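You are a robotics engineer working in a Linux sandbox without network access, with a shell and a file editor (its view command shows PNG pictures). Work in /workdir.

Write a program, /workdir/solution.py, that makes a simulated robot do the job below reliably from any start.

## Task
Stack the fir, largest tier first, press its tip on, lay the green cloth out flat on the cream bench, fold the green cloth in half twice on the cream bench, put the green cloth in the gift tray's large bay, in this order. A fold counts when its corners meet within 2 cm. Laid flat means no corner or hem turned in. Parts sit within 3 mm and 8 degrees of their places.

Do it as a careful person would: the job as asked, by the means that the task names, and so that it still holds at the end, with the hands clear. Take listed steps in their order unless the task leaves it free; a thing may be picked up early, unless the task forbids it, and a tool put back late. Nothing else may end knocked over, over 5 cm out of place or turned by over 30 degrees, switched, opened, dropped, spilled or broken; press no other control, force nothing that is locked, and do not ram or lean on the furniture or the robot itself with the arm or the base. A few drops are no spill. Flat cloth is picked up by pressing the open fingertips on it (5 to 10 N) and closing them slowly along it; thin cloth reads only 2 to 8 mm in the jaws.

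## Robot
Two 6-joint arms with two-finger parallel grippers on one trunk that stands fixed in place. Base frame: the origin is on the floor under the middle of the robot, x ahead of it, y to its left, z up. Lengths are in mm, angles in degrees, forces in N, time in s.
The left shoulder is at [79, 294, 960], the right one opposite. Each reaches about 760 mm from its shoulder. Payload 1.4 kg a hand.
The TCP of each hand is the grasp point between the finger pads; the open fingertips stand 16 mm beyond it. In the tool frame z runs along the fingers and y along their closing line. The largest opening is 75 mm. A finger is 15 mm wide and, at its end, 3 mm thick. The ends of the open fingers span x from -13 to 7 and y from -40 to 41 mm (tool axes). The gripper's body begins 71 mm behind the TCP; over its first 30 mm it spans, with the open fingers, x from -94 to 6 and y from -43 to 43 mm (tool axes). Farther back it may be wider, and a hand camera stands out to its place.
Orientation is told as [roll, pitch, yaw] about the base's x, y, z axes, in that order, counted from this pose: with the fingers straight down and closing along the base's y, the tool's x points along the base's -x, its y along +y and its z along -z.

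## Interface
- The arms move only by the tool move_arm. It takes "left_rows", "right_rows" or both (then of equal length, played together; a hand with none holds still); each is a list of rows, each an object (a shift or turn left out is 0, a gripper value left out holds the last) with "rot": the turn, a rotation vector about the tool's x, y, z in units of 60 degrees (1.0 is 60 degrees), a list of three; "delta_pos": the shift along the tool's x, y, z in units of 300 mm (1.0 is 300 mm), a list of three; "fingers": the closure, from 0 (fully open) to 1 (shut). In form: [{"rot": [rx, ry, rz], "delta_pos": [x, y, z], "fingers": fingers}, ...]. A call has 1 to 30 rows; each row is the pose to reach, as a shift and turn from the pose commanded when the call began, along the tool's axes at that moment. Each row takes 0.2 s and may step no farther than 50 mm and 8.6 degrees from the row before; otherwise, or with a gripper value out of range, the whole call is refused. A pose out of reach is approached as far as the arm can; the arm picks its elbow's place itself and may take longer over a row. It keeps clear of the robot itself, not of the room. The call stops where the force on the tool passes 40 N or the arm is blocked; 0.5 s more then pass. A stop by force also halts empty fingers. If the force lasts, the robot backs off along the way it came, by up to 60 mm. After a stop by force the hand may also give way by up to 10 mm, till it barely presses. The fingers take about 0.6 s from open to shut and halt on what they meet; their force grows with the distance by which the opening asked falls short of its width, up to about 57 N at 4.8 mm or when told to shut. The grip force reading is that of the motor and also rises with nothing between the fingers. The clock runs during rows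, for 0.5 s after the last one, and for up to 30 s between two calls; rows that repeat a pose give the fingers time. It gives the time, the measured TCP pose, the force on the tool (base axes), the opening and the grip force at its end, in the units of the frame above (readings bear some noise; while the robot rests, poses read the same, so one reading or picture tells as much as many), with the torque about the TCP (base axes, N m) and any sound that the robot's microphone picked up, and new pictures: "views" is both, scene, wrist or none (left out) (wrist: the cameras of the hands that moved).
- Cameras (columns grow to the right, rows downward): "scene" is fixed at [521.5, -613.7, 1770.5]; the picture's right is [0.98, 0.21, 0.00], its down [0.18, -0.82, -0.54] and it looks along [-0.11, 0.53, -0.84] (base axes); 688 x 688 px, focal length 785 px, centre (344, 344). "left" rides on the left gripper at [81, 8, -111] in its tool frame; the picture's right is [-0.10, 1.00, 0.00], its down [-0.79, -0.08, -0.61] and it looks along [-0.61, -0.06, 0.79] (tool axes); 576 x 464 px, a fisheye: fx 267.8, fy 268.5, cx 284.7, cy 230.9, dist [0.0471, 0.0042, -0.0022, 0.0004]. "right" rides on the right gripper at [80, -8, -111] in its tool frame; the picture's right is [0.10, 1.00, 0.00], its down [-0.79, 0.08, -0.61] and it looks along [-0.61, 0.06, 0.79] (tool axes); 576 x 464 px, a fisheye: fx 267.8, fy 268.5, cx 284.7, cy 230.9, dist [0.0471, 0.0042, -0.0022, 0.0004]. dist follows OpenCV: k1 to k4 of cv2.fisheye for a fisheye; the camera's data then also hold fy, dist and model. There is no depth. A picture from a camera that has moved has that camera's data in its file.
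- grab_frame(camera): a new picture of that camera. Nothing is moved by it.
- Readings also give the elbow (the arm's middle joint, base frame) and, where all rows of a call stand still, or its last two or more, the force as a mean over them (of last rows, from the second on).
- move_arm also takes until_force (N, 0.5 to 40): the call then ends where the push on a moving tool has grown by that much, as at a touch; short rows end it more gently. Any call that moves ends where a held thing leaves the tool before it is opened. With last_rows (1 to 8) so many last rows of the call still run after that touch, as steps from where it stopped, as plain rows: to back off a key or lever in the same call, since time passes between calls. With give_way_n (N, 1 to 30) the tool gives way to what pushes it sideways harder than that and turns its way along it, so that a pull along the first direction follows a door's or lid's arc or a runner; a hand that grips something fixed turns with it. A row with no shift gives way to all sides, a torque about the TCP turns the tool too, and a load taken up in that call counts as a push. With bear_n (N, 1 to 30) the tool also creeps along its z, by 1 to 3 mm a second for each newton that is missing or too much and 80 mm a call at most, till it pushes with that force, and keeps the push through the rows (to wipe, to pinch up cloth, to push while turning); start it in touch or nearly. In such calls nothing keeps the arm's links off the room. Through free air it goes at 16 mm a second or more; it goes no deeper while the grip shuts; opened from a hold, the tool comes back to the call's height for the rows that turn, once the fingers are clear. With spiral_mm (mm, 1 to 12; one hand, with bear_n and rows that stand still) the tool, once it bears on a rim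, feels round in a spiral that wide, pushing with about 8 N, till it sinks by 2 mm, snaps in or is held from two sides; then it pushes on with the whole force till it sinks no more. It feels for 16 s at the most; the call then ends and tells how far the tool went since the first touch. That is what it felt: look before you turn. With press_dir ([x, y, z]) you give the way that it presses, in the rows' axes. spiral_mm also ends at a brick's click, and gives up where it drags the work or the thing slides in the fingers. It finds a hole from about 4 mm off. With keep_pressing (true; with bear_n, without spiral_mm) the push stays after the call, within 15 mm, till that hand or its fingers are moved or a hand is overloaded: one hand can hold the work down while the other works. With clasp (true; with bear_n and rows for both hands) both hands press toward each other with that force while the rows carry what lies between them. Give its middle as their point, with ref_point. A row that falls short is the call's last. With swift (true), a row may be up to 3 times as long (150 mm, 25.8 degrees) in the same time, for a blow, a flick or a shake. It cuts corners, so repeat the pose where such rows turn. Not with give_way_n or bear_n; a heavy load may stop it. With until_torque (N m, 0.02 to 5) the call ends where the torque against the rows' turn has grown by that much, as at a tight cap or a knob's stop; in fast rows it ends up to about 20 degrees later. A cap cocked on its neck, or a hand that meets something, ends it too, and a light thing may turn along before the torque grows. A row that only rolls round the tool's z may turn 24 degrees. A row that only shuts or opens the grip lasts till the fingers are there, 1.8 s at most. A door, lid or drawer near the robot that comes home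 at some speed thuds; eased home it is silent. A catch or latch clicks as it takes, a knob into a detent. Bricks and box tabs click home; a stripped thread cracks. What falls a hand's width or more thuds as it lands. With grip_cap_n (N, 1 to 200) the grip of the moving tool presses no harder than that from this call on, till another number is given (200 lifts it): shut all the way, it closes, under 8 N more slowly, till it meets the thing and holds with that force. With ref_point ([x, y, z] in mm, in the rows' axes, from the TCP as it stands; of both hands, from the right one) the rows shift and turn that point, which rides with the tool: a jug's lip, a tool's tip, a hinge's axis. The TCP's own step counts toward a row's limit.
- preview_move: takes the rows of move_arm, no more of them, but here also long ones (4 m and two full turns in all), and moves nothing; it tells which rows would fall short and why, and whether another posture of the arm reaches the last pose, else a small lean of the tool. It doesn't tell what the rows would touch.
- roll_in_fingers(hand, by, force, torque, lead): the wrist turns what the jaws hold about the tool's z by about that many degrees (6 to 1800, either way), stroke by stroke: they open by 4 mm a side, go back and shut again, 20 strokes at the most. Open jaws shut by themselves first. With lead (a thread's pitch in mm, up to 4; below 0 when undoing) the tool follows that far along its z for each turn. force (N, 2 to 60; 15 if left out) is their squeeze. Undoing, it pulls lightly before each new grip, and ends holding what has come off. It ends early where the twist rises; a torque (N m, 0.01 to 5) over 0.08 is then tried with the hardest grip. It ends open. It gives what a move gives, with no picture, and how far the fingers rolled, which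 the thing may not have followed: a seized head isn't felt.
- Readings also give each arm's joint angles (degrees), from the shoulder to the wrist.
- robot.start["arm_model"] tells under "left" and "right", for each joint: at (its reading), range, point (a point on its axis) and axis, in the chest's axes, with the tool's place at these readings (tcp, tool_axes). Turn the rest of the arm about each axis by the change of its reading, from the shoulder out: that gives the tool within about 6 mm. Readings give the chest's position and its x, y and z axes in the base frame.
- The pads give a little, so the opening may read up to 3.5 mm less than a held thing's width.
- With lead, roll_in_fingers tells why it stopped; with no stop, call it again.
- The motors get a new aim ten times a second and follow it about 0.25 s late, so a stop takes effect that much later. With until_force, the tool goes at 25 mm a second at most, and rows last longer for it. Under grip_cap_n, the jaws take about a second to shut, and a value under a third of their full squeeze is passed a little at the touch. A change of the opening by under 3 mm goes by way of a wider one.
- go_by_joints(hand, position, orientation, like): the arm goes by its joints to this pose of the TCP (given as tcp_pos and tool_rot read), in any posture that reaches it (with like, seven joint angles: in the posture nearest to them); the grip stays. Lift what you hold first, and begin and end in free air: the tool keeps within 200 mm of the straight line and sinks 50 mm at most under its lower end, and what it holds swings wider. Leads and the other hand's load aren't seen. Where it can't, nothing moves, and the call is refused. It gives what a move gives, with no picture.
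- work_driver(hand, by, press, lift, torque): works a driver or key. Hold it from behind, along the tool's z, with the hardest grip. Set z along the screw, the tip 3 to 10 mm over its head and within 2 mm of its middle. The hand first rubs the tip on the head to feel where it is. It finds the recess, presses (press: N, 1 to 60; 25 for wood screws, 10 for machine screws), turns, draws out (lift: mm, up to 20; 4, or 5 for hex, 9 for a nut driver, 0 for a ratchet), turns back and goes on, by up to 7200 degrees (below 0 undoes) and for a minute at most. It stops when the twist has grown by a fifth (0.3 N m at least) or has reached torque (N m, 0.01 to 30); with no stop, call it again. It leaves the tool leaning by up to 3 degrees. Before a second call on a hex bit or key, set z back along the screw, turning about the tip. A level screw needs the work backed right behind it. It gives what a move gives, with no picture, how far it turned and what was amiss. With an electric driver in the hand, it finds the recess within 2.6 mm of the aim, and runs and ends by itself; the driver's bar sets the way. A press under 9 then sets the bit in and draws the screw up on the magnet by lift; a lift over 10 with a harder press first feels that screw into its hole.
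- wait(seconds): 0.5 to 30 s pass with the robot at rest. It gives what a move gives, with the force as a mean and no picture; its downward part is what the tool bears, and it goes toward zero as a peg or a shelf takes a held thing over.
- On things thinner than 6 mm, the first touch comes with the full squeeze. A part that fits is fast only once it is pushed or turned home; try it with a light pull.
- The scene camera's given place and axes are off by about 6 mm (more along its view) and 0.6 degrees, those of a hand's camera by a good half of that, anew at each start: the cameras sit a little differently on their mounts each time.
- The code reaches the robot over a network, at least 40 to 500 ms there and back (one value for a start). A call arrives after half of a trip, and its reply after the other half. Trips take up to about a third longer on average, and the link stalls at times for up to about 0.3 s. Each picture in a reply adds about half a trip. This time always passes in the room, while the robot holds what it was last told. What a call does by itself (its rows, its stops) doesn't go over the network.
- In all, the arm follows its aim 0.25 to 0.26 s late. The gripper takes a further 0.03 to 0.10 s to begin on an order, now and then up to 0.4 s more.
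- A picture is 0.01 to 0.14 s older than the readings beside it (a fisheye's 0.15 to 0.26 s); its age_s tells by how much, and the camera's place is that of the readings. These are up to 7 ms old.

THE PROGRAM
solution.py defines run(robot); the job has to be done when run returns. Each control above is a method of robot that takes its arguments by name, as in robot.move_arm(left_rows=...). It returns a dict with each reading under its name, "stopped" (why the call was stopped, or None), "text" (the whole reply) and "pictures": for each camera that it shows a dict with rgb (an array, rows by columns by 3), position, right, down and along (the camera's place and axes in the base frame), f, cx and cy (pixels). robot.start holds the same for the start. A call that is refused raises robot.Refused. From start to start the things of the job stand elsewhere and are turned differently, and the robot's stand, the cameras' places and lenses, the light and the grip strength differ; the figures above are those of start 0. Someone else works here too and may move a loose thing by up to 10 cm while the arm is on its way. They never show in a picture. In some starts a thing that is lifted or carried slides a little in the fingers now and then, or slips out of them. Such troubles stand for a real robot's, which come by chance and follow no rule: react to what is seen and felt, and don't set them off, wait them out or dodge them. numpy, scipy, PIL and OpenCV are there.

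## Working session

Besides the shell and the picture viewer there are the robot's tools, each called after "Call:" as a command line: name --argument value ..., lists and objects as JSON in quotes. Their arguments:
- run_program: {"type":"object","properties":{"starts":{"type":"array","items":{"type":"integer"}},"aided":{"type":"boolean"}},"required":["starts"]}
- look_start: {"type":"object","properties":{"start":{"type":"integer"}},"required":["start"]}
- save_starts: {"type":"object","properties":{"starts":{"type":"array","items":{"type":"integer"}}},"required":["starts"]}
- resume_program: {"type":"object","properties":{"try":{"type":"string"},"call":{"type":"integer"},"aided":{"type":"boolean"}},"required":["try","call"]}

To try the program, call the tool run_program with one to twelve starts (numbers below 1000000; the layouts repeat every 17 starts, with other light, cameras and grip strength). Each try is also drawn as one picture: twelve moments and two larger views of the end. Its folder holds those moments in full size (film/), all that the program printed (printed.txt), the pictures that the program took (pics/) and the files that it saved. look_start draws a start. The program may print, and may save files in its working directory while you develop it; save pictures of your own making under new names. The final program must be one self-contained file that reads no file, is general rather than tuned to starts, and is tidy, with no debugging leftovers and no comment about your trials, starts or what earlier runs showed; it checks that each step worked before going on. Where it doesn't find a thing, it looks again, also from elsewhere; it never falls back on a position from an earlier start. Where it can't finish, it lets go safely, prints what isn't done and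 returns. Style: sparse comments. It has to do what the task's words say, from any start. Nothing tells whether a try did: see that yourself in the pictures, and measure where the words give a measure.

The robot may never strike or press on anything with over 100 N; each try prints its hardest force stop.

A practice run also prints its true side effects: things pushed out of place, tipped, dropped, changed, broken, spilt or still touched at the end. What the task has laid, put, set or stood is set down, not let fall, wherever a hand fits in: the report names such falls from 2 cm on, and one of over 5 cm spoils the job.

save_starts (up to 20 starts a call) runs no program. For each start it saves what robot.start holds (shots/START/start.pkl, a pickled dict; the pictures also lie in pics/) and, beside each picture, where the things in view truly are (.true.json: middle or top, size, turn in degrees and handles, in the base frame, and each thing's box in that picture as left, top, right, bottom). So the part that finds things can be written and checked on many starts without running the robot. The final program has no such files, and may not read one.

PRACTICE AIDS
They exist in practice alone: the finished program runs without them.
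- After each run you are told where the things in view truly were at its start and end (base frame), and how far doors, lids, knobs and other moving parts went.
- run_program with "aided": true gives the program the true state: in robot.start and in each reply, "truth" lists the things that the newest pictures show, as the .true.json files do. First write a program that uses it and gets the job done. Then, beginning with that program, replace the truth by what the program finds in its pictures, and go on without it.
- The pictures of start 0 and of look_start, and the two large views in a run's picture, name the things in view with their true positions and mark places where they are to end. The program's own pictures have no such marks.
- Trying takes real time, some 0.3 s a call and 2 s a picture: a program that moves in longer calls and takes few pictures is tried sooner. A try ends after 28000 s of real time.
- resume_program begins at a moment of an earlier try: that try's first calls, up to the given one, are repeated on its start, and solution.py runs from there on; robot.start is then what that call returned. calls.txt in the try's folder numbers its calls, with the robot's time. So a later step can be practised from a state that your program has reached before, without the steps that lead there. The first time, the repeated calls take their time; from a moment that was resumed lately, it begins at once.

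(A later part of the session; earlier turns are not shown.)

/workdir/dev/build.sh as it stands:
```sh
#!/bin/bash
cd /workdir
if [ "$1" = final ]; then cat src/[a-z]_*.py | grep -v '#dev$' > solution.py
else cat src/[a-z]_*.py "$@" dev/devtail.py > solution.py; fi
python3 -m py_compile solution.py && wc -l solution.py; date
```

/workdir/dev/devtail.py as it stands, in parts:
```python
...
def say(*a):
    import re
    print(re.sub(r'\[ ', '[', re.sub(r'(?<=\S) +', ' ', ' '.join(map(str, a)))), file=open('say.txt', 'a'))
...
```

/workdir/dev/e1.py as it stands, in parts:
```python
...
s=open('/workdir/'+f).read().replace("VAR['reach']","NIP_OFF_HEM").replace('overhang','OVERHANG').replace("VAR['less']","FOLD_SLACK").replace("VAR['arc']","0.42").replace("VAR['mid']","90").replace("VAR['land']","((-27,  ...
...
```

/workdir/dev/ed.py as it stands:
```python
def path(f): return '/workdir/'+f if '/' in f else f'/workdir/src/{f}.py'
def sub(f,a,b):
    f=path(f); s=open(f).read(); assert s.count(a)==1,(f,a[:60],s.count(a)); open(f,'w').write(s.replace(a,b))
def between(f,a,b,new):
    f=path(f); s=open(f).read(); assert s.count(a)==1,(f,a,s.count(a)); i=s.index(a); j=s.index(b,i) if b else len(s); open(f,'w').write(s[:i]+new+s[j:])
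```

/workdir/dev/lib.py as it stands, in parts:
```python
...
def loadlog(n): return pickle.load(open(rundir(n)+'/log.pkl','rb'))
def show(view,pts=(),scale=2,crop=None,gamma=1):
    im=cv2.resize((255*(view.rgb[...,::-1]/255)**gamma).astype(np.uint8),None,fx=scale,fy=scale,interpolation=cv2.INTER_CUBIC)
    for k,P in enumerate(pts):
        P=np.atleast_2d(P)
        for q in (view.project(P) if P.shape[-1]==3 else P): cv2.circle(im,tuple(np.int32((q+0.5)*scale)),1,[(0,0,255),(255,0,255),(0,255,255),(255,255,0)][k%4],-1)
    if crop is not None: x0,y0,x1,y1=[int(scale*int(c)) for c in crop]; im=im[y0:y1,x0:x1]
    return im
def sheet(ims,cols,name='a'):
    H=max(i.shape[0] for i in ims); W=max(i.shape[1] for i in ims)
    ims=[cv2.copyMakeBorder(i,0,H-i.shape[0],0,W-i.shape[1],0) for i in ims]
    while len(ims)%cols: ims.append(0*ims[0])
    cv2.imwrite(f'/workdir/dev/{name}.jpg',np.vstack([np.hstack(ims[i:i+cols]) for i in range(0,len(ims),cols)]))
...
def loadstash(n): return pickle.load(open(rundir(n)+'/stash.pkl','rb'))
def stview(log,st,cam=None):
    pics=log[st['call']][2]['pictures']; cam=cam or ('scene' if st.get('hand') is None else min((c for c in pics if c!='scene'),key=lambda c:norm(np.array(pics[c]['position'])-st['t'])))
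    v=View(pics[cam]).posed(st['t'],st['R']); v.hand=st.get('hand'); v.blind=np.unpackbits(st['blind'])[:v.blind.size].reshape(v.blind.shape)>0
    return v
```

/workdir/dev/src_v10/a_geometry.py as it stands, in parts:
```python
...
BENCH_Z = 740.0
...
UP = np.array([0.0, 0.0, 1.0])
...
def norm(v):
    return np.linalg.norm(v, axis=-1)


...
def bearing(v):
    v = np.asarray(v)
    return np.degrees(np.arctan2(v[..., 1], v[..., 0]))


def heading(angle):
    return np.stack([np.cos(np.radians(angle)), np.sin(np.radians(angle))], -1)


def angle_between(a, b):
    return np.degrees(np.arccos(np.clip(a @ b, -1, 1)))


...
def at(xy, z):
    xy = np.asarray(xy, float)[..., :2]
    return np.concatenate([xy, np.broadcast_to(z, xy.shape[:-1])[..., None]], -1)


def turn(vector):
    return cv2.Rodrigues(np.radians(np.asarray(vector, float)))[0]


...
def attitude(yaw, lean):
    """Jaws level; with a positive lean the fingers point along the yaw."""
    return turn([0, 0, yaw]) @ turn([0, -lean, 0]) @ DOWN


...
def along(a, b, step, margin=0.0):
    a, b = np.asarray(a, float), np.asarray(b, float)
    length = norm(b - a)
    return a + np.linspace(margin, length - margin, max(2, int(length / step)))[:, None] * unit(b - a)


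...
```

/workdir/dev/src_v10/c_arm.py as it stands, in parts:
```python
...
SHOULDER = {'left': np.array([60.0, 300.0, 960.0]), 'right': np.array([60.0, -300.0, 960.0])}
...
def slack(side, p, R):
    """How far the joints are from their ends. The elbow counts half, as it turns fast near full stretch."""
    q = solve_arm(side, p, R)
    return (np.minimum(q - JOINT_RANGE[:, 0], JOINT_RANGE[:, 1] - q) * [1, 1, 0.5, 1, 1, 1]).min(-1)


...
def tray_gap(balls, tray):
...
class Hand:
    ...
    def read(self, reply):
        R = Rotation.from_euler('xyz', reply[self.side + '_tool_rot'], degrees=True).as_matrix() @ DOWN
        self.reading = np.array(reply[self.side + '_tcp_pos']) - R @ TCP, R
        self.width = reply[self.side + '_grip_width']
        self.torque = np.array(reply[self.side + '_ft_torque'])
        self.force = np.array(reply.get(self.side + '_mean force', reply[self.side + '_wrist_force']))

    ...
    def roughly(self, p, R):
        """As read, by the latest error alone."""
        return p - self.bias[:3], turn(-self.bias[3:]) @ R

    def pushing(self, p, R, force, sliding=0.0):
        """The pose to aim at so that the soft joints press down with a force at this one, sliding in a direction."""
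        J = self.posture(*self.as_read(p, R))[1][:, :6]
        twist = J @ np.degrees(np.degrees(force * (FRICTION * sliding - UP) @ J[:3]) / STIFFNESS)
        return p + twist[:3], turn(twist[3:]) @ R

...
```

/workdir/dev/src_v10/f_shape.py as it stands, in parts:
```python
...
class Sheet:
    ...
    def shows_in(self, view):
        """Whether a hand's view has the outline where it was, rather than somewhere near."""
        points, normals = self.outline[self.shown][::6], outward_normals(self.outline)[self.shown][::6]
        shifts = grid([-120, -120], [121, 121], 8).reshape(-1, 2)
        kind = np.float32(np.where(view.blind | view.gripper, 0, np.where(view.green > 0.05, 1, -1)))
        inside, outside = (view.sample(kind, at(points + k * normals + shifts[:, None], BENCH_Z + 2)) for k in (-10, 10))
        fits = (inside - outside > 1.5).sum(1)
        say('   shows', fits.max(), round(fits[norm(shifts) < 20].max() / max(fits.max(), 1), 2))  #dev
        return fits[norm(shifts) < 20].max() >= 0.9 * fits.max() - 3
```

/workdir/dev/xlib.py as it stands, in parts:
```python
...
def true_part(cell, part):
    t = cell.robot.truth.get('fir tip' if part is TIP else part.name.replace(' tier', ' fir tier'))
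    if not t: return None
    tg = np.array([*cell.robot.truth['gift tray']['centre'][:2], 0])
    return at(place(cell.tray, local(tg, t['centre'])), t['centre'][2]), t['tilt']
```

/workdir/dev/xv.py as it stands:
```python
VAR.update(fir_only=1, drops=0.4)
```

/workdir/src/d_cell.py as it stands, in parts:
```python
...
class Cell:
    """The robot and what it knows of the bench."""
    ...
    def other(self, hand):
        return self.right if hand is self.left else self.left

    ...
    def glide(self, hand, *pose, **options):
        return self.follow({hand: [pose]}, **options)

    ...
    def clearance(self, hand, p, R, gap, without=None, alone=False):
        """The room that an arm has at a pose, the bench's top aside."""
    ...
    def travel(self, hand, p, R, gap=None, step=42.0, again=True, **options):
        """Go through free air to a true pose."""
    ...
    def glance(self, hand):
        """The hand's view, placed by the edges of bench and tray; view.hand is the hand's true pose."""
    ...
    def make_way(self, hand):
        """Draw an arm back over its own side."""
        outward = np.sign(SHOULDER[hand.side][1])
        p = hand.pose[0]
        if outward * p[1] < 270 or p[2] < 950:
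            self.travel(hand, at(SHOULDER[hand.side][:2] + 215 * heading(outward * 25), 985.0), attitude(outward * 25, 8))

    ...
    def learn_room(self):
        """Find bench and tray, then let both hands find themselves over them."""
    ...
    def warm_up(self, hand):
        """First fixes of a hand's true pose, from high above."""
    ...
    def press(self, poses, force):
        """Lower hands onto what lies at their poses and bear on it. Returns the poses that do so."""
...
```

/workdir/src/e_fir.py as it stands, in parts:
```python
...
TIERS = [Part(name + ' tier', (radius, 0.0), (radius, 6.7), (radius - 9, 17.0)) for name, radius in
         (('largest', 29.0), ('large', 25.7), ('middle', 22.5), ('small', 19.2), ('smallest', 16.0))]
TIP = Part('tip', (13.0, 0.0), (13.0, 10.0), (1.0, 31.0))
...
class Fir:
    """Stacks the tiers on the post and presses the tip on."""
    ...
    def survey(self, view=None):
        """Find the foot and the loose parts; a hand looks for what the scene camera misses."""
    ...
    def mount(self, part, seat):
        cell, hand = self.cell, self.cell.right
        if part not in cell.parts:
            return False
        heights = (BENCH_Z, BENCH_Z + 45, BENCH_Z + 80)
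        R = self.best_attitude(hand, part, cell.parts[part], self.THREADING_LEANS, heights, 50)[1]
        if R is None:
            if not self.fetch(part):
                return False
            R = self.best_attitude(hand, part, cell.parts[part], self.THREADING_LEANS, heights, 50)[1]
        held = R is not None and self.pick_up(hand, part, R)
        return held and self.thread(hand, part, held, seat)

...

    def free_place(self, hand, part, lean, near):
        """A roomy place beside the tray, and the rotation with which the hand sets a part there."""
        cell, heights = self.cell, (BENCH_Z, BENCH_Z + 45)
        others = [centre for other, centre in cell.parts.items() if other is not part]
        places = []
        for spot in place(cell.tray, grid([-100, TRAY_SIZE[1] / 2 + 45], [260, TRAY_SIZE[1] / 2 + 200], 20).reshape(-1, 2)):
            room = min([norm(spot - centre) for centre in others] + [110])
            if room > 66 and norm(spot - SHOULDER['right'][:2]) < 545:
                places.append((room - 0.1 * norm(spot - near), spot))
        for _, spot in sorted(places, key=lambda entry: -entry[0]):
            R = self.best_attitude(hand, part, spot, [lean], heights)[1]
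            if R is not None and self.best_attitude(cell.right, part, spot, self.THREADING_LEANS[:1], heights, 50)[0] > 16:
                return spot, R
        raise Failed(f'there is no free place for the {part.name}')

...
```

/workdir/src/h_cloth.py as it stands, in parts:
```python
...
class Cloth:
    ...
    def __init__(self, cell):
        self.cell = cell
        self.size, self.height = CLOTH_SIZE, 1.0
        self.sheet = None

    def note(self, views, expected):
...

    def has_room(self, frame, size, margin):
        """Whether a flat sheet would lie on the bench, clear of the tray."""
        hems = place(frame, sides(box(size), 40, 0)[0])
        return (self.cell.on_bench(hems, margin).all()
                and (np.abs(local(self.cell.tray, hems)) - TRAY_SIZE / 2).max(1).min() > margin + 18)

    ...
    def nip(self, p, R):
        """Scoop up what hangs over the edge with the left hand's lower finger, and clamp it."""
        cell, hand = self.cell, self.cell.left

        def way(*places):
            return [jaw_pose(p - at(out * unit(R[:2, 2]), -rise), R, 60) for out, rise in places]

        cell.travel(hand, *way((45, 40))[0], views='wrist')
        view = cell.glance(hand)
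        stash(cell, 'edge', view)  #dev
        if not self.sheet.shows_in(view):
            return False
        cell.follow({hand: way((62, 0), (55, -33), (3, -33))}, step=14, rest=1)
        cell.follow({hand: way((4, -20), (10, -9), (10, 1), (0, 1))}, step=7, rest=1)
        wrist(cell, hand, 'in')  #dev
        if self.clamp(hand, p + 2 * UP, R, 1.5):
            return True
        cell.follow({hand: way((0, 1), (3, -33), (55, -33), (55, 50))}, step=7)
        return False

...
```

```bash
cd /workdir; cd dev; python3 rep.py 37 260; cd ..; echo; grep -v "^  \. \|glance" runs/037_start58/say.txt | cut -c1-220 | head -24; echo; sed -n '/STEP g/,$p' runs/037_start54/say.txt | grep -v "glance\|lags\|hidden\|SHEET" | cut -c1-160 | head -50
```

```text
53 |b [0.65] |d S [0.66] [0.96 z16] |d S [0.89] [1.0 z3] |f w1.8/1.8 [7,6] chk-2+5,4 |g [6,5] w2.1 <8> peer <8> chk-3+0,9 |p bay579 <7> peer <7> peer <7> bay550 <6> peer <6> bay438 w3.0 <11> peer <11> bay111 chk+6+1,5
54 |b [0.65] |d S [0.65] [0.95] |d S [0.91] [0.99 z3] |f w1.9/1.9 [4,8] chk-3+2,5 |g [7,6] sh0.45 [7,6] sh0.45 [7,6] sh0.4 [7,6] sh0.45 [7,6] sh0.4 [7,6] sh0.45 [7,6]
55 |b [0.65] |d S [0.65] [0.94] |d S [0.93] [1.0 z3] |f w2.0/2.0 [4,9] chk+0+4,4 |g [4,9] w2.0 <12> chk+5+2,13 |p bay575 <10> peer <10> bay494 <12> bay447 w2.6 <11> bay98 chk-5-1,6
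57 |b [0.65] peer [0.65] |d S [0.64] peer [0.64] peer [0.64] peer [0.64] [0.96 z13] peer [0.96 z13] peer [0.96 z13] peer [0.96 z13] |d S [0.9] peer [0.9] peer [0.9] peer [0.9] [1.0 z11] peer [1.0 z11] peer [1.0 z11] peer [1.0 z11] |f w2.0/2.0 [3,4] chk-7+3,4 |g [
58 |b
59 |b [0.65] |d S [0.65] [0.94] |d S [0.88] [0.99 z14] |f w1.8/2.0 [4,9] chk-3+0,3 |g [5,6] w2.2 <9> chk+1+3,9 |p bay583 <9> bay496 <9> bay546 w3.1 <12> peer <12> bay99 chk+2+0,5
60 |b [0.65] |d S [0.64] [0.94] |d S [0.88] [1.0 z4] |f w1.9/1.9 [6,12] chk-2+5,4 |g [6,10] w2.2 <11> chk-2+2,9 |p bay573 <13> peer <13> bay508 <11> peer <11> bay441 w2.7 <11> peer <11> bay103 chk+2-2,7
61 |b [0.65] |d S [0.65] [0.93] |d S [0.91] [1.0 z3] |f w1.8/1.8 [5,6] chk+0+6,3 |g [5,5] [6,3] w2.1 <10> chk+1+0,8 |p bay579 <11> bay493 <11> bay539 w3.2 <14> bay101 chk+0+0,8
62 |b [0.65] |d S [0.65] [0.94] |d S [0.93] [0.77] |d S [0.81] [1.0 z9] |f w2.0/2.0 [4,6] chk-3+0,5 |g [4,6] w2.0 <10> chk+1+3,5 |p bay575 <10> bay512 <9> bay439 w2.4 <7> bay100 chk+2+0,4
63 |b [0.65] |d S [0.66] [0.95] |d S [0.92] [1.0 z4] |f w1.8/1.8 [4,9] chk-2+3,3 |g [5,8] w2.1 <11> chk+0+2,7 |p bay575 <10> peer <10> bay489 <11> bay441 w2.5 <11> bay100 chk+0+0,5
64 |b [0.65] |d S [0.65] [0.95] |d S [0.93] [1.0 z3] |f w2.0/2.0 [6,7] chk-5+3,3 |g [5,5] w2.0 <11> chk+2+5,8 |p bay575 <11> peer <11> bay495 <10> bay442 w3.3 <11> bay98 chk+0+0,5
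65 |b [0.65] |d S [0.66] [0.95] |d S [0.92] [1.0 z3] |f w1.9/1.8 [4,11] chk-1+3,3 |g [5,9] w2.0 <11> chk-1+1,7 |p bay579 <9> bay524 <9> peer <9> bay443 w2.7 <9> bay100 chk+1+0,5

STEP r
   RESTATE
   RESTATE
room [556.5 57.3 0.6] [486.1 -238.6 0.6]
STEP b
   tray [-0. -0. -0.1]
   spots [([446.5, 54.6], 18.4), ([545.0, 17.4], 25.2), ([325.6, 53.3], 11.8), ([642.6, -28.6], 28.5), ([514.7, -57.2], 15.0), ([355.3, -78.0], 21.7)]
survey [368. -193.7] {'largest tier': array([642.6, -28.6]), 'large tier': array([545. , 17.4]), 'middle tier': array([355.3, -78. ]), 'small tier': array([446.5, 54.6]), 'smallest tier': array([514.7, -57.2]), 'tip': ar
fetch largest tier right [423.8 -36.3]
pick largest tier right [642.6 -28.6] [-0. -46. -5.]
   spots [([648.5, -35.3], 27.4)]
   tray [-0. -0. -0.1]
   spots [([446.5, 54.6], 18.5), ([545.0, 17.3], 25.2), ([325.5, 53.3], 11.8), ([689.4, -31.1], 28.5), ([514.7, -57.2], 15.0), ([355.3, -78.0], 21.7)]
survey [368. -193.7] {'largest tier': array([689.4, -31.1]), 'large tier': array([545. , 17.3]), 'middle tier': array([355.3, -78. ]), 'small tier': array([446.5, 54.6]), 'smallest tier': array([514.7, -57.2]), 'tip': ar
   tray [0. -0. -0.1]
   spots [([446.5, 54.6], 18.4), ([544.9, 17.3], 25.2), ([325.6, 53.3], 11.8), ([689.4, -31.1], 28.5), ([514.7, -57.2], 15.0), ([355.3, -78.0], 21.7)]
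survey [368. -193.7] {'largest tier': array([689.4, -31.1]), 'large tier': array([544.9, 17.3]), 'middle tier': array([355.3, -78. ]), 'small tier': array([446.5, 54.6]), 'smallest tier': array([514.7, -57.2]), 'tip': ar
   tray [-0. -0. -0.1]
   spots [([446.5, 54.6], 18.4), ([544.9, 17.3], 25.2), ([325.6, 53.3], 11.8), ([689.4, -31.1], 28.5), ([514.7, -57.2], 15.0), ([355.3, -78.0], 21.7)]
survey [368. -193.7] {'largest tier': array([689.4, -31.1]), 'large tier': array([544.9, 17.3]), 'middle tier': array([355.3, -78. ]), 'small tier': array([446.5, 54.6]), 'smallest tier': array([514.7, -57.2]), 'tip': ar
   tray [0. -0. -0.1]
   spots [([446.5, 54.6], 18.4), ([545.0, 17.3], 25.2), ([325.6, 53.3], 11.8), ([689.4, -31.1], 28.5), ([514.7, -57.2], 15.0), ([355.3, -78.0], 21.7)]
survey [368. -193.7] {'largest tier': array([689.4, -31.1]), 'large tier': array([545. , 17.3]), 'middle tier': array([355.3, -78. ]), 'small tier': array([446.5, 54.6]), 'smallest tier': array([514.7, -57.2]), 'tip': ar
rescue largest tier [689.4 -31.1]

STEP g
edge [439.3 304.7] [416.6 122. -92.7] 376.3512543784451 68 (array([441.5, 351.2, 741. ]), 20, 45)
push [423.2 259.1 -92.7] [423.2 329.6 -92.7] True
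  . 206 l t 404.2 n 15 [423.1 258.4 780.8] e [-0.1 -0.6 -0.2] F [-2.2 0.1 0.5] w 0.0 
   shows 62 1.0
  . 207 l t 405.9 n 5 [423.2 258.4 749.2] e [0. -0.7 1.2] F [0.5 -0.2 0.8] w 0.0 
  . 208 l t 407.3 n 4 [423.9 258.2 741.3] e [-0.9 -1.4 2.8] F [1.5 -0.6 4.6] w 0.0 
  . 209 l t 409.5 n 8 [422.8 330.7 741.3] e [-2.3 -4.8 2.8] F [-1. -0.8 3.3] w 0.0 
  . 210 l t 410.9 n 4 [422.7 330. 788.6] e [-0.1 -0.7 -1.4] F [0.4 1. -0.6] w 0.0 
  . 211 l t 412.8 n 6 [360. 299.9 984.3] e [-0.1 -0.1 -0.6] F [0.6 0.1 -0.3] w 0.0 
TRUE [[489, -4, 741], [494, 1, 741], [485, 367, 716], [481, 363, 720]] 0.51 759.0
edge [438.6 371.6] [418.3 188.3 -93.9] 376.3512543784451 1 (array([437.2, 351.3, 741. ]), 20, 45)
  . 213 l t 416.5 n 14 [405.5 371.8 808.6] e [1. 0. -0.6] F [-0.3 0.7 0.2] w 60.0 
   shows 10 0.5
  . 214 l t 419.7 n 12 [360.4 299.2 984.5] e [0.4 -0.8 -0.5] F [1.6 0.8 0. ] w 60.0 
TRUE [[489, -4, 741], [494, 1, 741], [485, 367, 716], [481, 363, 720]] 0.51 759.0
edge [438.6 371.8] [418.3 188.3 -93.8] 376.3512543784451 0 (array([437.3, 351.3, 741. ]), 20, 45)
  . 216 l t 423.5 n 14 [404.6 371.7 809.6] e [0.1 -0.2 0.3] F [-0.5 0.2 1. ] w 60.0 
   shows 11 0.45
  . 217 l t 426.7 n 12 [360.1 298.7 984.8] e [0.1 -1.3 -0.2] F [0. 0.1 -1.1] w 60.0 
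TRUE [[489, -4, 741], [494, 1, 741], [485, 367, 716], [481, 363, 720]] 0.51 759.0
edge [438.7 371.8] [418.4 188.3 -93.9] 376.3512543784451 0 (array([437.3, 351.3, 741. ]), 20, 45)
  . 219 l t 430.6 n 14 [404.6 371.9 809.7] e [0. 0.1 0.5] F [-0.8 -0.7 1.1] w 60.0 
   shows 11 0.45
  . 220 l t 433.8 n 12 [359.9 299.4 985.6] e [-0.1 -0.6 0.6] F [-1.7 0.3 -0.8] w 60.0 
TRUE [[489, -4, 741], [494, 1, 741], [485, 367, 716], [481, 363, 720]] 0.51 759.0
edge [438.6 371.8] [418.3 188.3 -93.8] 376.3512543784451 0 (array([437.2, 351.3, 741. ]), 20, 45)
  . 222 l t 437.6 n 14 [403.7 372.1 809.4] e [-0.7 0.2 0.3] F [-0.6 -1.1 1.1] w 60.0 
   shows 10 0.4
  . 223 l t 440.7 n 12 [360.5 300. 985. ] e [0.5 0. 0. ] F [0.1 -0.8 -0.7] w 60.0 
TRUE [[489, -4, 741], [494, 1, 741], [485, 367, 716], [481, 363, 720]] 0.51 759.0
edge [438.7 371.8] [418.4 188.3 -93.9] 376.3512543784451 0 (array([437.3, 351.3, 741. ]), 20, 45)
  . 225 l t 444.5 n 14 [404. 371.1 808.2] e [-0.5 -0.8 -1.1] F [-0.4 -0.3 0.8] w 60.0 
   shows 11 0.45
  . 226 l t 447.6 n 12 [360.6 299.5 984.3] e [0.7 -0.5 -0.7] F [-0.6 -0.1 -1.1] w 60.0 
TRUE [[489, -4, 741], [494, 1, 741], [485, 367, 716], [481, 363, 720]] 0.51 759.0
edge [438.6 371.6] [418.4 188.2 -93.9] 376.3512543784451 1 (array([437.3, 351.3, 741. ]), 20, 45)
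  . 228 l t 451.4 n 14 [404.3 372. 809.7] e [-0.2 0.1 0.5] F [-0.4 0. 0.7] w 60.0 
   shows 10 0.4
  . 229 l t 454.7 n 12 [360.1 299. 984.8] e [0.1 -1. -0.2] F [-1. -0.5 -1.3] w 60.0 
TRUE [[489, -4, 741], [494, 1, 741], [485, 367, 716], [481, 363, 720]] 0.51 759.0
edge [438.7 371.8] [418.3 188.3 -93.8] 376.3512543784451 0 (array([437.3, 351.3, 741. ]), 20, 45)
  . 231 l t 458.6 n 14 [405. 372.4 809.3] e [0.5 0.5 0. ] F [-0.1 0.1 0.2] w 60.0 
   shows 11 0.45
  . 232 l t 461.8 n 12 [360.8 299. 984.6] e [0.8 -0.9 -0.4] F [0.5 0.5 -0.7] w 60.0 
TRUE [[489, -4, 741], [494, 1, 741], [485, 367, 716], [481, 363, 720]] 0.51 759.0
cpu 32.63237481
```

```bash
cd /workdir/dev; cat > t17.py <<'E'
from lib import *
ims=[]
for n in ('37:54','37:55'):
    log=loadlog(n); S=[s for s in loadstash(n) if s['tag']=='edge']
    v=stview(log,S[0]); im=show(v,scale=1); im[v.blind]//=2; ims.append(im)
    ims.append(cv2.cvtColor(np.uint8(v.green>0.05)*255,cv2.COLOR_GRAY2BGR))
sheet([cv2.resize(i,None,fx=.6,fy=.6) for i in ims],4)
E
python3 t17.py
```

```text
(no output)
```

View /workdir/dev/a.jpg

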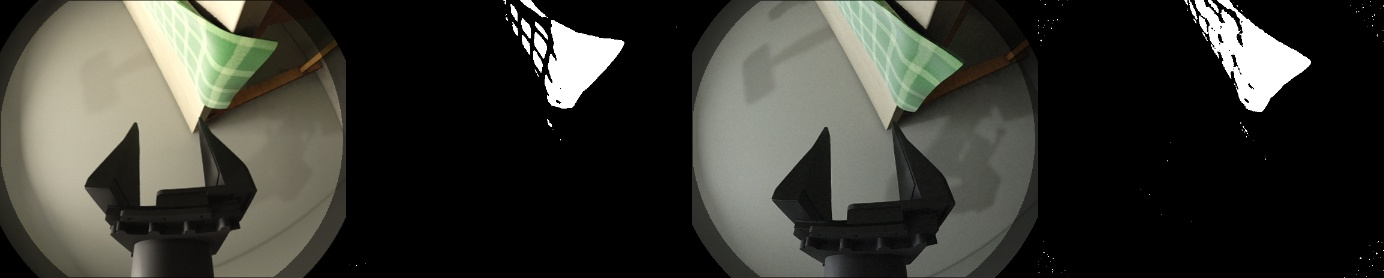

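```bash
cd /workdir/dev; python3 - <<'E'
from ed import *
sub('f_shape',"""        kind = np.float32(np.where(view.blind | view.gripper, 0, np.where(view.green > 0.05, 1, -1)))
""","""        green = cv2.morphologyEx(np.uint8(view.green > 0.05), cv2.MORPH_CLOSE, np.ones((15, 15)))
        kind = np.float32(np.where(view.blind | view.gripper, 0, np.where(green, 1, -1)))
""")
sub('h_cloth',"        self.sheet = None\n","        self.sheet = self.doubted = None\n")
sub('h_cloth',"""    def has_room(self""",'''    def still_there(self, view):
        """Whether a hand's view has the cloth where it was. A doubt that a fresh look did not bear out is dropped."""
        middle = self.sheet.frame[:2]
        there = self.sheet.shows_in(view) or self.doubted is not None and norm(middle - self.doubted) < 6
        self.doubted = None if there else middle
        return there

    def has_room(self''')
s=open(path('h_cloth')).read().replace("if not self.sheet.shows_in(view):","if not self.still_there(view):"); open(path('h_cloth'),'w').write(s)
sub('e_fir',"""        if R is None:
            return False
        cell.warm_up(hand)
        spot, there""","""        if R is None:
            self.rake(part)
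            return False
        cell.warm_up(hand)
        spot, there""")
sub('e_fir',"""    def free_place(self""",'''    def rake(self, part):
        """Draw a part that cannot be grasped where it stands a little way, under the shut fingertips."""
        cell, centre = self.cell, self.cell.parts[part]
        others = np.array([other for other in cell.parts.values() if other is not centre] + [cell.post])
        options = []
        for hand in cell.hands:
            radial = bearing(centre - SHOULDER[hand.side][:2])
            top = at(centre + 6 * heading(radial), BENCH_Z + part.height - 3 * (part is TIP))
            for lean, spin, veer in itertools.product(range(0, 71, 7), (90, -90), range(-180, 180, 20)):
                R, shift = attitude(radial, lean) @ turn([0, 0, spin]), 65 * heading(radial + veer)
                poses = [(top + at(k * shift, z), R) for k, z in ((0, 25.0), (0, 0.0), (1, 0.0), (1, 30.0))]
                if (min(slack(hand.side, *hand.roughly(*pose)) for pose in poses) > 1
                        and tray_gap(np.array([[*centre + shift, BENCH_Z, part.radius]]), cell.tray) > 10
                        and all(cell.clearance(hand, *pose, 0, centre, alone=True) > 1 for pose in poses)):
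                    room = cdist(along(centre + 0.3 * shift, centre + shift, 10), others).min()
                    options.append((2 * min(room, 75) - norm(centre + shift - [400, cell.bench[1] - 60]) - 0.1 * lean, hand, poses))
        if not options:
            return
        _, hand, poses = max(options, key=lambda option: option[0])
        say('rake', hand.side, poses[1][0], poses[2][0], round(angle_between(poses[0][1][:, 2], -UP)))  #dev
        cell.warm_up(hand)
        cell.make_way(cell.other(hand))
        cell.travel(hand, *poses[0], 0, views='wrist')
        cell.glance(hand)
        p, R = cell.press({hand: poses[1]}, 3)[hand]
        cell.glide(hand, *hand.pushing(p + poses[2][0] - poses[1][0], R, 3), step=8, rest=1)
        cell.glide(hand, *poses[3], step=15)

    def free_place(self''')
E
cat > x15.py <<'E'
# push parts far out, then let the program fetch them
def experiment(robot):
    cell = Cell(robot); cell.learn_room(); fir = Fir(cell); fir.survey(cell.camera); cell.warm_up(cell.left)
    far = sorted(cell.parts, key=lambda p: -cell.parts[p][0])
    for part in [far[0]] + [TIP] * (far[0] is not TIP) + [TIERS[4]] * (far[0] is not TIERS[4]):
        say('BEFORE', part.name, true_part(cell, part))
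        fir.rake(part); fir.survey()
        say('AFTER', part.name, true_part(cell, part))
E
sed -i 's/range(0, 71, 7), (90, -90)/range(VAR.get("lean0", 0), 71, 7), (90, -90)/' ../src/e_fir.py; echo "VAR.update(lean0=56)" > xv.py; cd ..; dev/build.sh dev/xlib.py dev/xv.py dev/x15.py; sed -i 's/range(VAR.get("lean0", 0), 71, 7)/range(0, 71, 7)/' src/e_fir.py
```

```text
2314 solution.py
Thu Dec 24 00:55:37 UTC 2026
```

Call:
run_program --starts '[53,49,54]' --aided true

```text
start 53: the program ran to its end; ended at 80 s after 33 calls; force stops 0; side effects: none; picture: runs/038_start53/film.png
truly, at the start (base frame, mm): largest fir tier middle [478.0, -87.0, 748.0], turned 127.0 degrees; large fir tier middle [691.0, -71.0, 748.0], turned -129.0 degrees; middle fir tier middle [393.0, -137.0, 748.0], turned 168.0 degrees; small fir tier middle [556.0, -177.0, 748.0], turned -100.0 degrees; smallest fir tier middle [566.0, -78.0, 748.0], turned 65.0 degrees; fir tip middle [331.0, -121.0, 755.0], turned -26.0 degrees; green cloth middle [519.0, 178.0, 742.0], its own corners [[338.0, 290.0, 741.0], [597.0, 162.0, 742.0], [717.0, 88.0, 741.0], [563.0, 213.0, 741.0]], 65% lying open; cream bench top [557.0, -45.0, 740.0], turned -90.0 degrees; gift tray's large bay top [532.0, -340.0, 745.0], turned -90.0 degrees; fir tree foot middle [367.0, -290.0, 809.0], turned -90.0 degrees; gift tray middle [482.0, -340.0, 755.0], turned -90.0 degrees
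truly, at the end (base frame, mm): largest fir tier middle [478.0, -87.0, 748.0], turned 127.0 degrees; large fir tier middle [691.0, -71.0, 748.0], turned -129.0 degrees; middle fir tier middle [393.0, -137.0, 748.0], turned 168.0 degrees; small fir tier middle [556.0, -177.0, 748.0], turned -100.0 degrees; smallest fir tier middle [527.0, -26.0, 748.0], turned 64.0 degrees; fir tip middle [356.0, -96.0, 748.0], turned -55.0 degrees; green cloth middle [519.0, 178.0, 742.0], its own corners [[338.0, 290.0, 741.0], [597.0, 162.0, 742.0], [717.0, 88.0, 741.0], [563.0, 213.0, 741.0]], 65% lying open; cream bench top [557.0, -45.0, 740.0], turned -90.0 degrees; gift tray's large bay top [532.0, -340.0, 745.0], turned -90.0 degrees; fir tree foot middle [367.0, -290.0, 809.0], turned -90.0 degrees; gift tray middle [482.0, -340.0, 755.0], turned -90.0 degrees

start 49: the program ran to its end; ended at 113 s after 37 calls; force stops 0; side effects: none; picture: runs/038_start49/film.png
truly, at the start (base frame, mm): largest fir tier middle [401.0, -59.0, 748.0], turned -110.0 degrees; large fir tier middle [649.0, 43.0, 748.0], turned -144.0 degrees; middle fir tier middle [311.0, -34.0, 748.0], turned 90.0 degrees; small fir tier middle [550.0, 18.0, 748.0], turned -8.0 degrees; smallest fir tier middle [448.0, 33.0, 748.0], turned 122.0 degrees; fir tip middle [616.0, -72.0, 755.0], turned -136.0 degrees; green cloth middle [543.0, 252.0, 742.0], its own corners [[352.0, 344.0, 741.0], [623.0, 245.0, 742.0], [750.0, 185.0, 741.0], [583.0, 292.0, 741.0]], 65% lying open; cream bench top [557.0, 55.0, 740.0], turned -90.0 degrees; gift tray's large bay top [532.0, -240.0, 745.0], turned -90.0 degrees; fir tree foot middle [367.0, -190.0, 809.0], turned -90.0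 degrees; gift tray middle [482.0, -240.0, 755.0], turned -90.0 degrees
truly, at the end (base frame, mm): largest fir tier middle [401.0, -59.0, 748.0], turned -110.0 degrees; large fir tier middle [594.0, 76.0, 748.0], turned -145.0 degrees; middle fir tier middle [311.0, -34.0, 748.0], turned 90.0 degrees; small fir tier middle [550.0, 18.0, 748.0], turned -8.0 degrees; smallest fir tier middle [393.0, 7.0, 748.0], turned 119.0 degrees; fir tip middle [587.0, -57.0, 748.0], turned -106.0 degrees; green cloth middle [543.0, 252.0, 742.0], its own corners [[352.0, 344.0, 741.0], [623.0, 245.0, 742.0], [750.0, 185.0, 741.0], [583.0, 292.0, 741.0]], 65% lying open; cream bench top [557.0, 55.0, 740.0], turned -90.0 degrees; gift tray's large bay top [532.0, -240.0, 745.0], turned -90.0 degrees; fir tree foot middle [367.0, -190.0, 809.0], turned -90.0 degrees; gift tray middle [482.0, -240.0, 755.0], turned -90.0 degrees

start 54: the program ran to its end; ended at 70 s after 27 calls; force stops 0; side effects: none; picture: runs/038_start54/film.png
truly, at the start (base frame, mm): largest fir tier middle [432.0, -137.0, 748.0], turned -89.0 degrees; large fir tier middle [564.0, -148.0, 748.0], turned -126.0 degrees; middle fir tier middle [327.0, -132.0, 748.0], turned 52.0 degrees; small fir tier middle [583.0, -225.0, 748.0], turned -55.0 degrees; smallest fir tier middle [685.0, -131.0, 748.0], turned 111.0 degrees; fir tip middle [463.0, -201.0, 755.0], turned -3.0 degrees; green cloth middle [538.0, 130.0, 742.0], its own corners [[334.0, 189.0, 741.0], [617.0, 135.0, 742.0], [753.0, 97.0, 741.0], [573.0, 173.0, 741.0]], 65% lying open; cream bench top [557.0, -95.0, 740.0], turned -90.0 degrees; gift tray's large bay top [532.0, -390.0, 745.0], turned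 -90.0 degrees; fir tree foot middle [367.0, -340.0, 809.0], turned -90.0 degrees; gift tray middle [482.0, -390.0, 755.0], turned -90.0 degrees
truly, at the end (base frame, mm): largest fir tier middle [432.0, -137.0, 748.0], turned -89.0 degrees; large fir tier middle [564.0, -148.0, 748.0], turned -126.0 degrees; middle fir tier middle [327.0, -132.0, 748.0], turned 52.0 degrees; small fir tier middle [583.0, -225.0, 748.0], turned -55.0 degrees; smallest fir tier middle [627.0, -108.0, 748.0], turned 105.0 degrees; fir tip middle [430.0, -194.0, 748.0], turned 141.0 degrees; green cloth middle [538.0, 130.0, 742.0], its own corners [[334.0, 189.0, 741.0], [617.0, 135.0, 742.0], [753.0, 97.0, 741.0], [573.0, 173.0, 741.0]], 65% lying open; cream bench top [557.0, -95.0, 740.0], turned -90.0 degrees; gift tray's large bay top [532.0, -390.0, 745.0], turned -90.0 degrees; fir tree foot middle [367.0, -340.0, 809.0], turned -90.0 degrees; gift tray middle [482.0, -390.0, 755.0], turned -90.0 degrees
```

```bash
cd /workdir; grep -h "BEFORE\|AFTER\|^rake\|Error" runs/038*/say.txt; sed -n '/BEFORE/,/AFTER/p' runs/038_start53/say.txt | grep "^  \.\|glance" | cut -c1-150 | head -12
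```

```text
BEFORE large tier (array([640.9, 49.8, 748. ]), 0)
rake right [646.7 53. 757. ] [589.8 84.5 757. ] 56
AFTER large tier (array([586. , 82.9, 748. ]), 0)
BEFORE tip (array([607.7, -65.2, 755. ]), 0)
rake left [612.9 -67.6 768. ] [549.7 -52.3 768. ] 56
AFTER tip (array([578.8, -50.1, 748. ]), 116)
BEFORE smallest tier (array([439.9, 40.1, 748. ]), 0)
rake right [444.1 43.8 757. ] [383.8 19.6 757. ] 56
AFTER smallest tier (array([384.9, 14.2, 748. ]), 0)
BEFORE large tier (array([710.5, -70. , 748. ]), 0)
rake left [717.2 -71. 757. ] [661.2 -104. 757. ] 56
AFTER large tier (array([710.5, -70. , 748. ]), 0)
BEFORE tip (array([350.1, -116.9, 755. ]), 0)
rake left [353.7 -122.9 768. ] [399.8 -77.1 768. ] 56
AFTER tip (array([375.3, -92.1, 748. ]), 116)
BEFORE smallest tier (array([585.4, -75.9, 748. ]), 0)
rake left [591.3 -77.8 757. ] [554.4 -24.2 757. ] 56
AFTER smallest tier (array([546.9, -23.6, 748. ]), 0)
BEFORE smallest tier (array([685.2, -141.7, 748. ]), 0)
rake right [692.2 -138.5 757. ] [633.6 -110.4 757. ] 56
AFTER smallest tier (array([627.1, -118.9, 748. ]), 0)
BEFORE tip (array([463.5, -212.6, 755. ]), 0)
rake left [467.3 -217.3 768. ] [403.7 -204. 768. ] 56
AFTER tip (array([430.5, -205.8, 748. ]), 116)
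  . 11 l t 27.8 n 17 [718.7 -70.2 783.3] e [1.5 0.7 1.3] F [-2.9 1.2 0.9] w 0.0 
   glance left 17 / 17 twist [16.9 9.6 -6.7 2.8 -1.3 -1.8] x [-1.4 0.7 -3.1 0.2 0.3 -0.1] sd [7.2 8.6 9.8] [5. 7.6 2.5]
  . 12 l t 29.1 n 3 [718.7 -70.3 763. ] e [1.6 0.5 -1.1] F [-0.1 -0.3 -0.5] w 0.0 
  . 13 l t 31.1 n 7 [717.6 -71.5 756.1] e [6.2 -3.9 12.1] F [-1.2 1. 2.1] w 0.0 
  . 14 l t 33.6 n 10 [655.6 -100.6 742.7] e [0.4 -0.4 -1.6] F [2.2 -0.9 -0.5] w 0.0 
  . 15 l t 34.9 n 3 [661. -102.9 786.3] e [-0.2 1.1 -0.7] F [-3.7 3. 1.5] w 0.0 
  . 16 l t 38.6 n 15 [360. 299.6 981.7] e [-0. -0.4 -3.3] F [1.1 0.3 0.1] w 0.0 
  . 17 r t 40.2 n 5 [197.7 -466.1 985.1] e [-0.5 -1.4 0.1] F [0.9 -0.7 0.9] w 75.0 
  . 19 l t 48.4 n 26 [354.2 -121. 794.9] e [0.6 1.9 1.8] F [-0.6 0.5 0.7] w 0.0 
   glance left 132 / 147 twist [20.4 1.9 -0.1 2.1 -2.3 -1.8] x [-0.6 -0.2 -6.5 -0.1 0.7 -0.5] sd [6.4 7. 7.8] [0.5 1.7 0.8]
  . 20 l t 49.7 n 3 [353.2 -121.3 774.9] e [-0.5 1.6 -0.1] F [-0.2 1.1 1.6] w 0.0 
  . 21 l t 51.5 n 6 [354.8 -124.2 770.1] e [4.4 -4.8 11.3] F [-0.8 1.9 3.7] w 0.0 
```

```bash
cd /workdir/dev; python3 - <<'E'
from ed import *
sub('e_fir',"""                    options.append((2 * min(room, 75) - norm(centre + shift - [400, cell.bench[1] - 60]) - 0.1 * lean, hand, poses))
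""","""                    effort = lean + norm(top - SHOULDER[hand.side])
                    options.append((2 * min(room, 75) - norm(centre + shift - [400, cell.bench[1] - 60]) - 0.2 * effort, hand, poses))
""")
E
cd ..; dev/build.sh final; python3 -m pyflakes solution.py 2>&1 | head; python3 - <<'E'
import ast,builtins,re,collections
src=open('/workdir/solution.py').read(); t=ast.parse(src)
names=collections.Counter(re.findall(r'[A-Za-z_]\w*',src))
for n in ast.walk(t):
    if isinstance(n,(ast.FunctionDef,ast.ClassDef)) and names[n.name]<2: print('unused def',n.name)
top={x.id for n in t.body if isinstance(n,ast.Assign) for tt in n.targets for x in ast.walk(tt) if isinstance(x,ast.Name)}
print('unused consts',[n for n in top if names[n]<2])
import symtable
def walk(s,G):
    for sym in s.get_symbols():
        if sym.is_global() and sym.is_referenced() and sym.get_name() not in G and not hasattr(builtins,sym.get_name()): print('undefined',s.get_name(),sym.get_name())
    for c in s.get_children(): walk(c,G)
S=symtable.symtable(src,'s','exec'); walk(S,{x.get_name() for x in S.get_symbols() if x.is_assigned() or x.is_imported() or x.is_namespace()})
for f in ast.walk(t):
    if isinstance(f,ast.FunctionDef):
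        st={n.id for n in ast.walk(f) if isinstance(n,ast.Name) and isinstance(n.ctx,ast.Store)}|{a.arg for a in f.args.args}
        ld={n.id for n in ast.walk(f) if isinstance(n,ast.Name) and isinstance(n.ctx,ast.Load)}
        u=st-ld-{'_','self'}
        if u: print('unused local',f.name,u)
print(max(map(len,src.split('\n'))), sum(len(l)>130 for l in src.split('\n')))
E
```

```text
2153 solution.py
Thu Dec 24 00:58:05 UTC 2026
python3.13: No module named pyflakes
unused consts []
157 20
```

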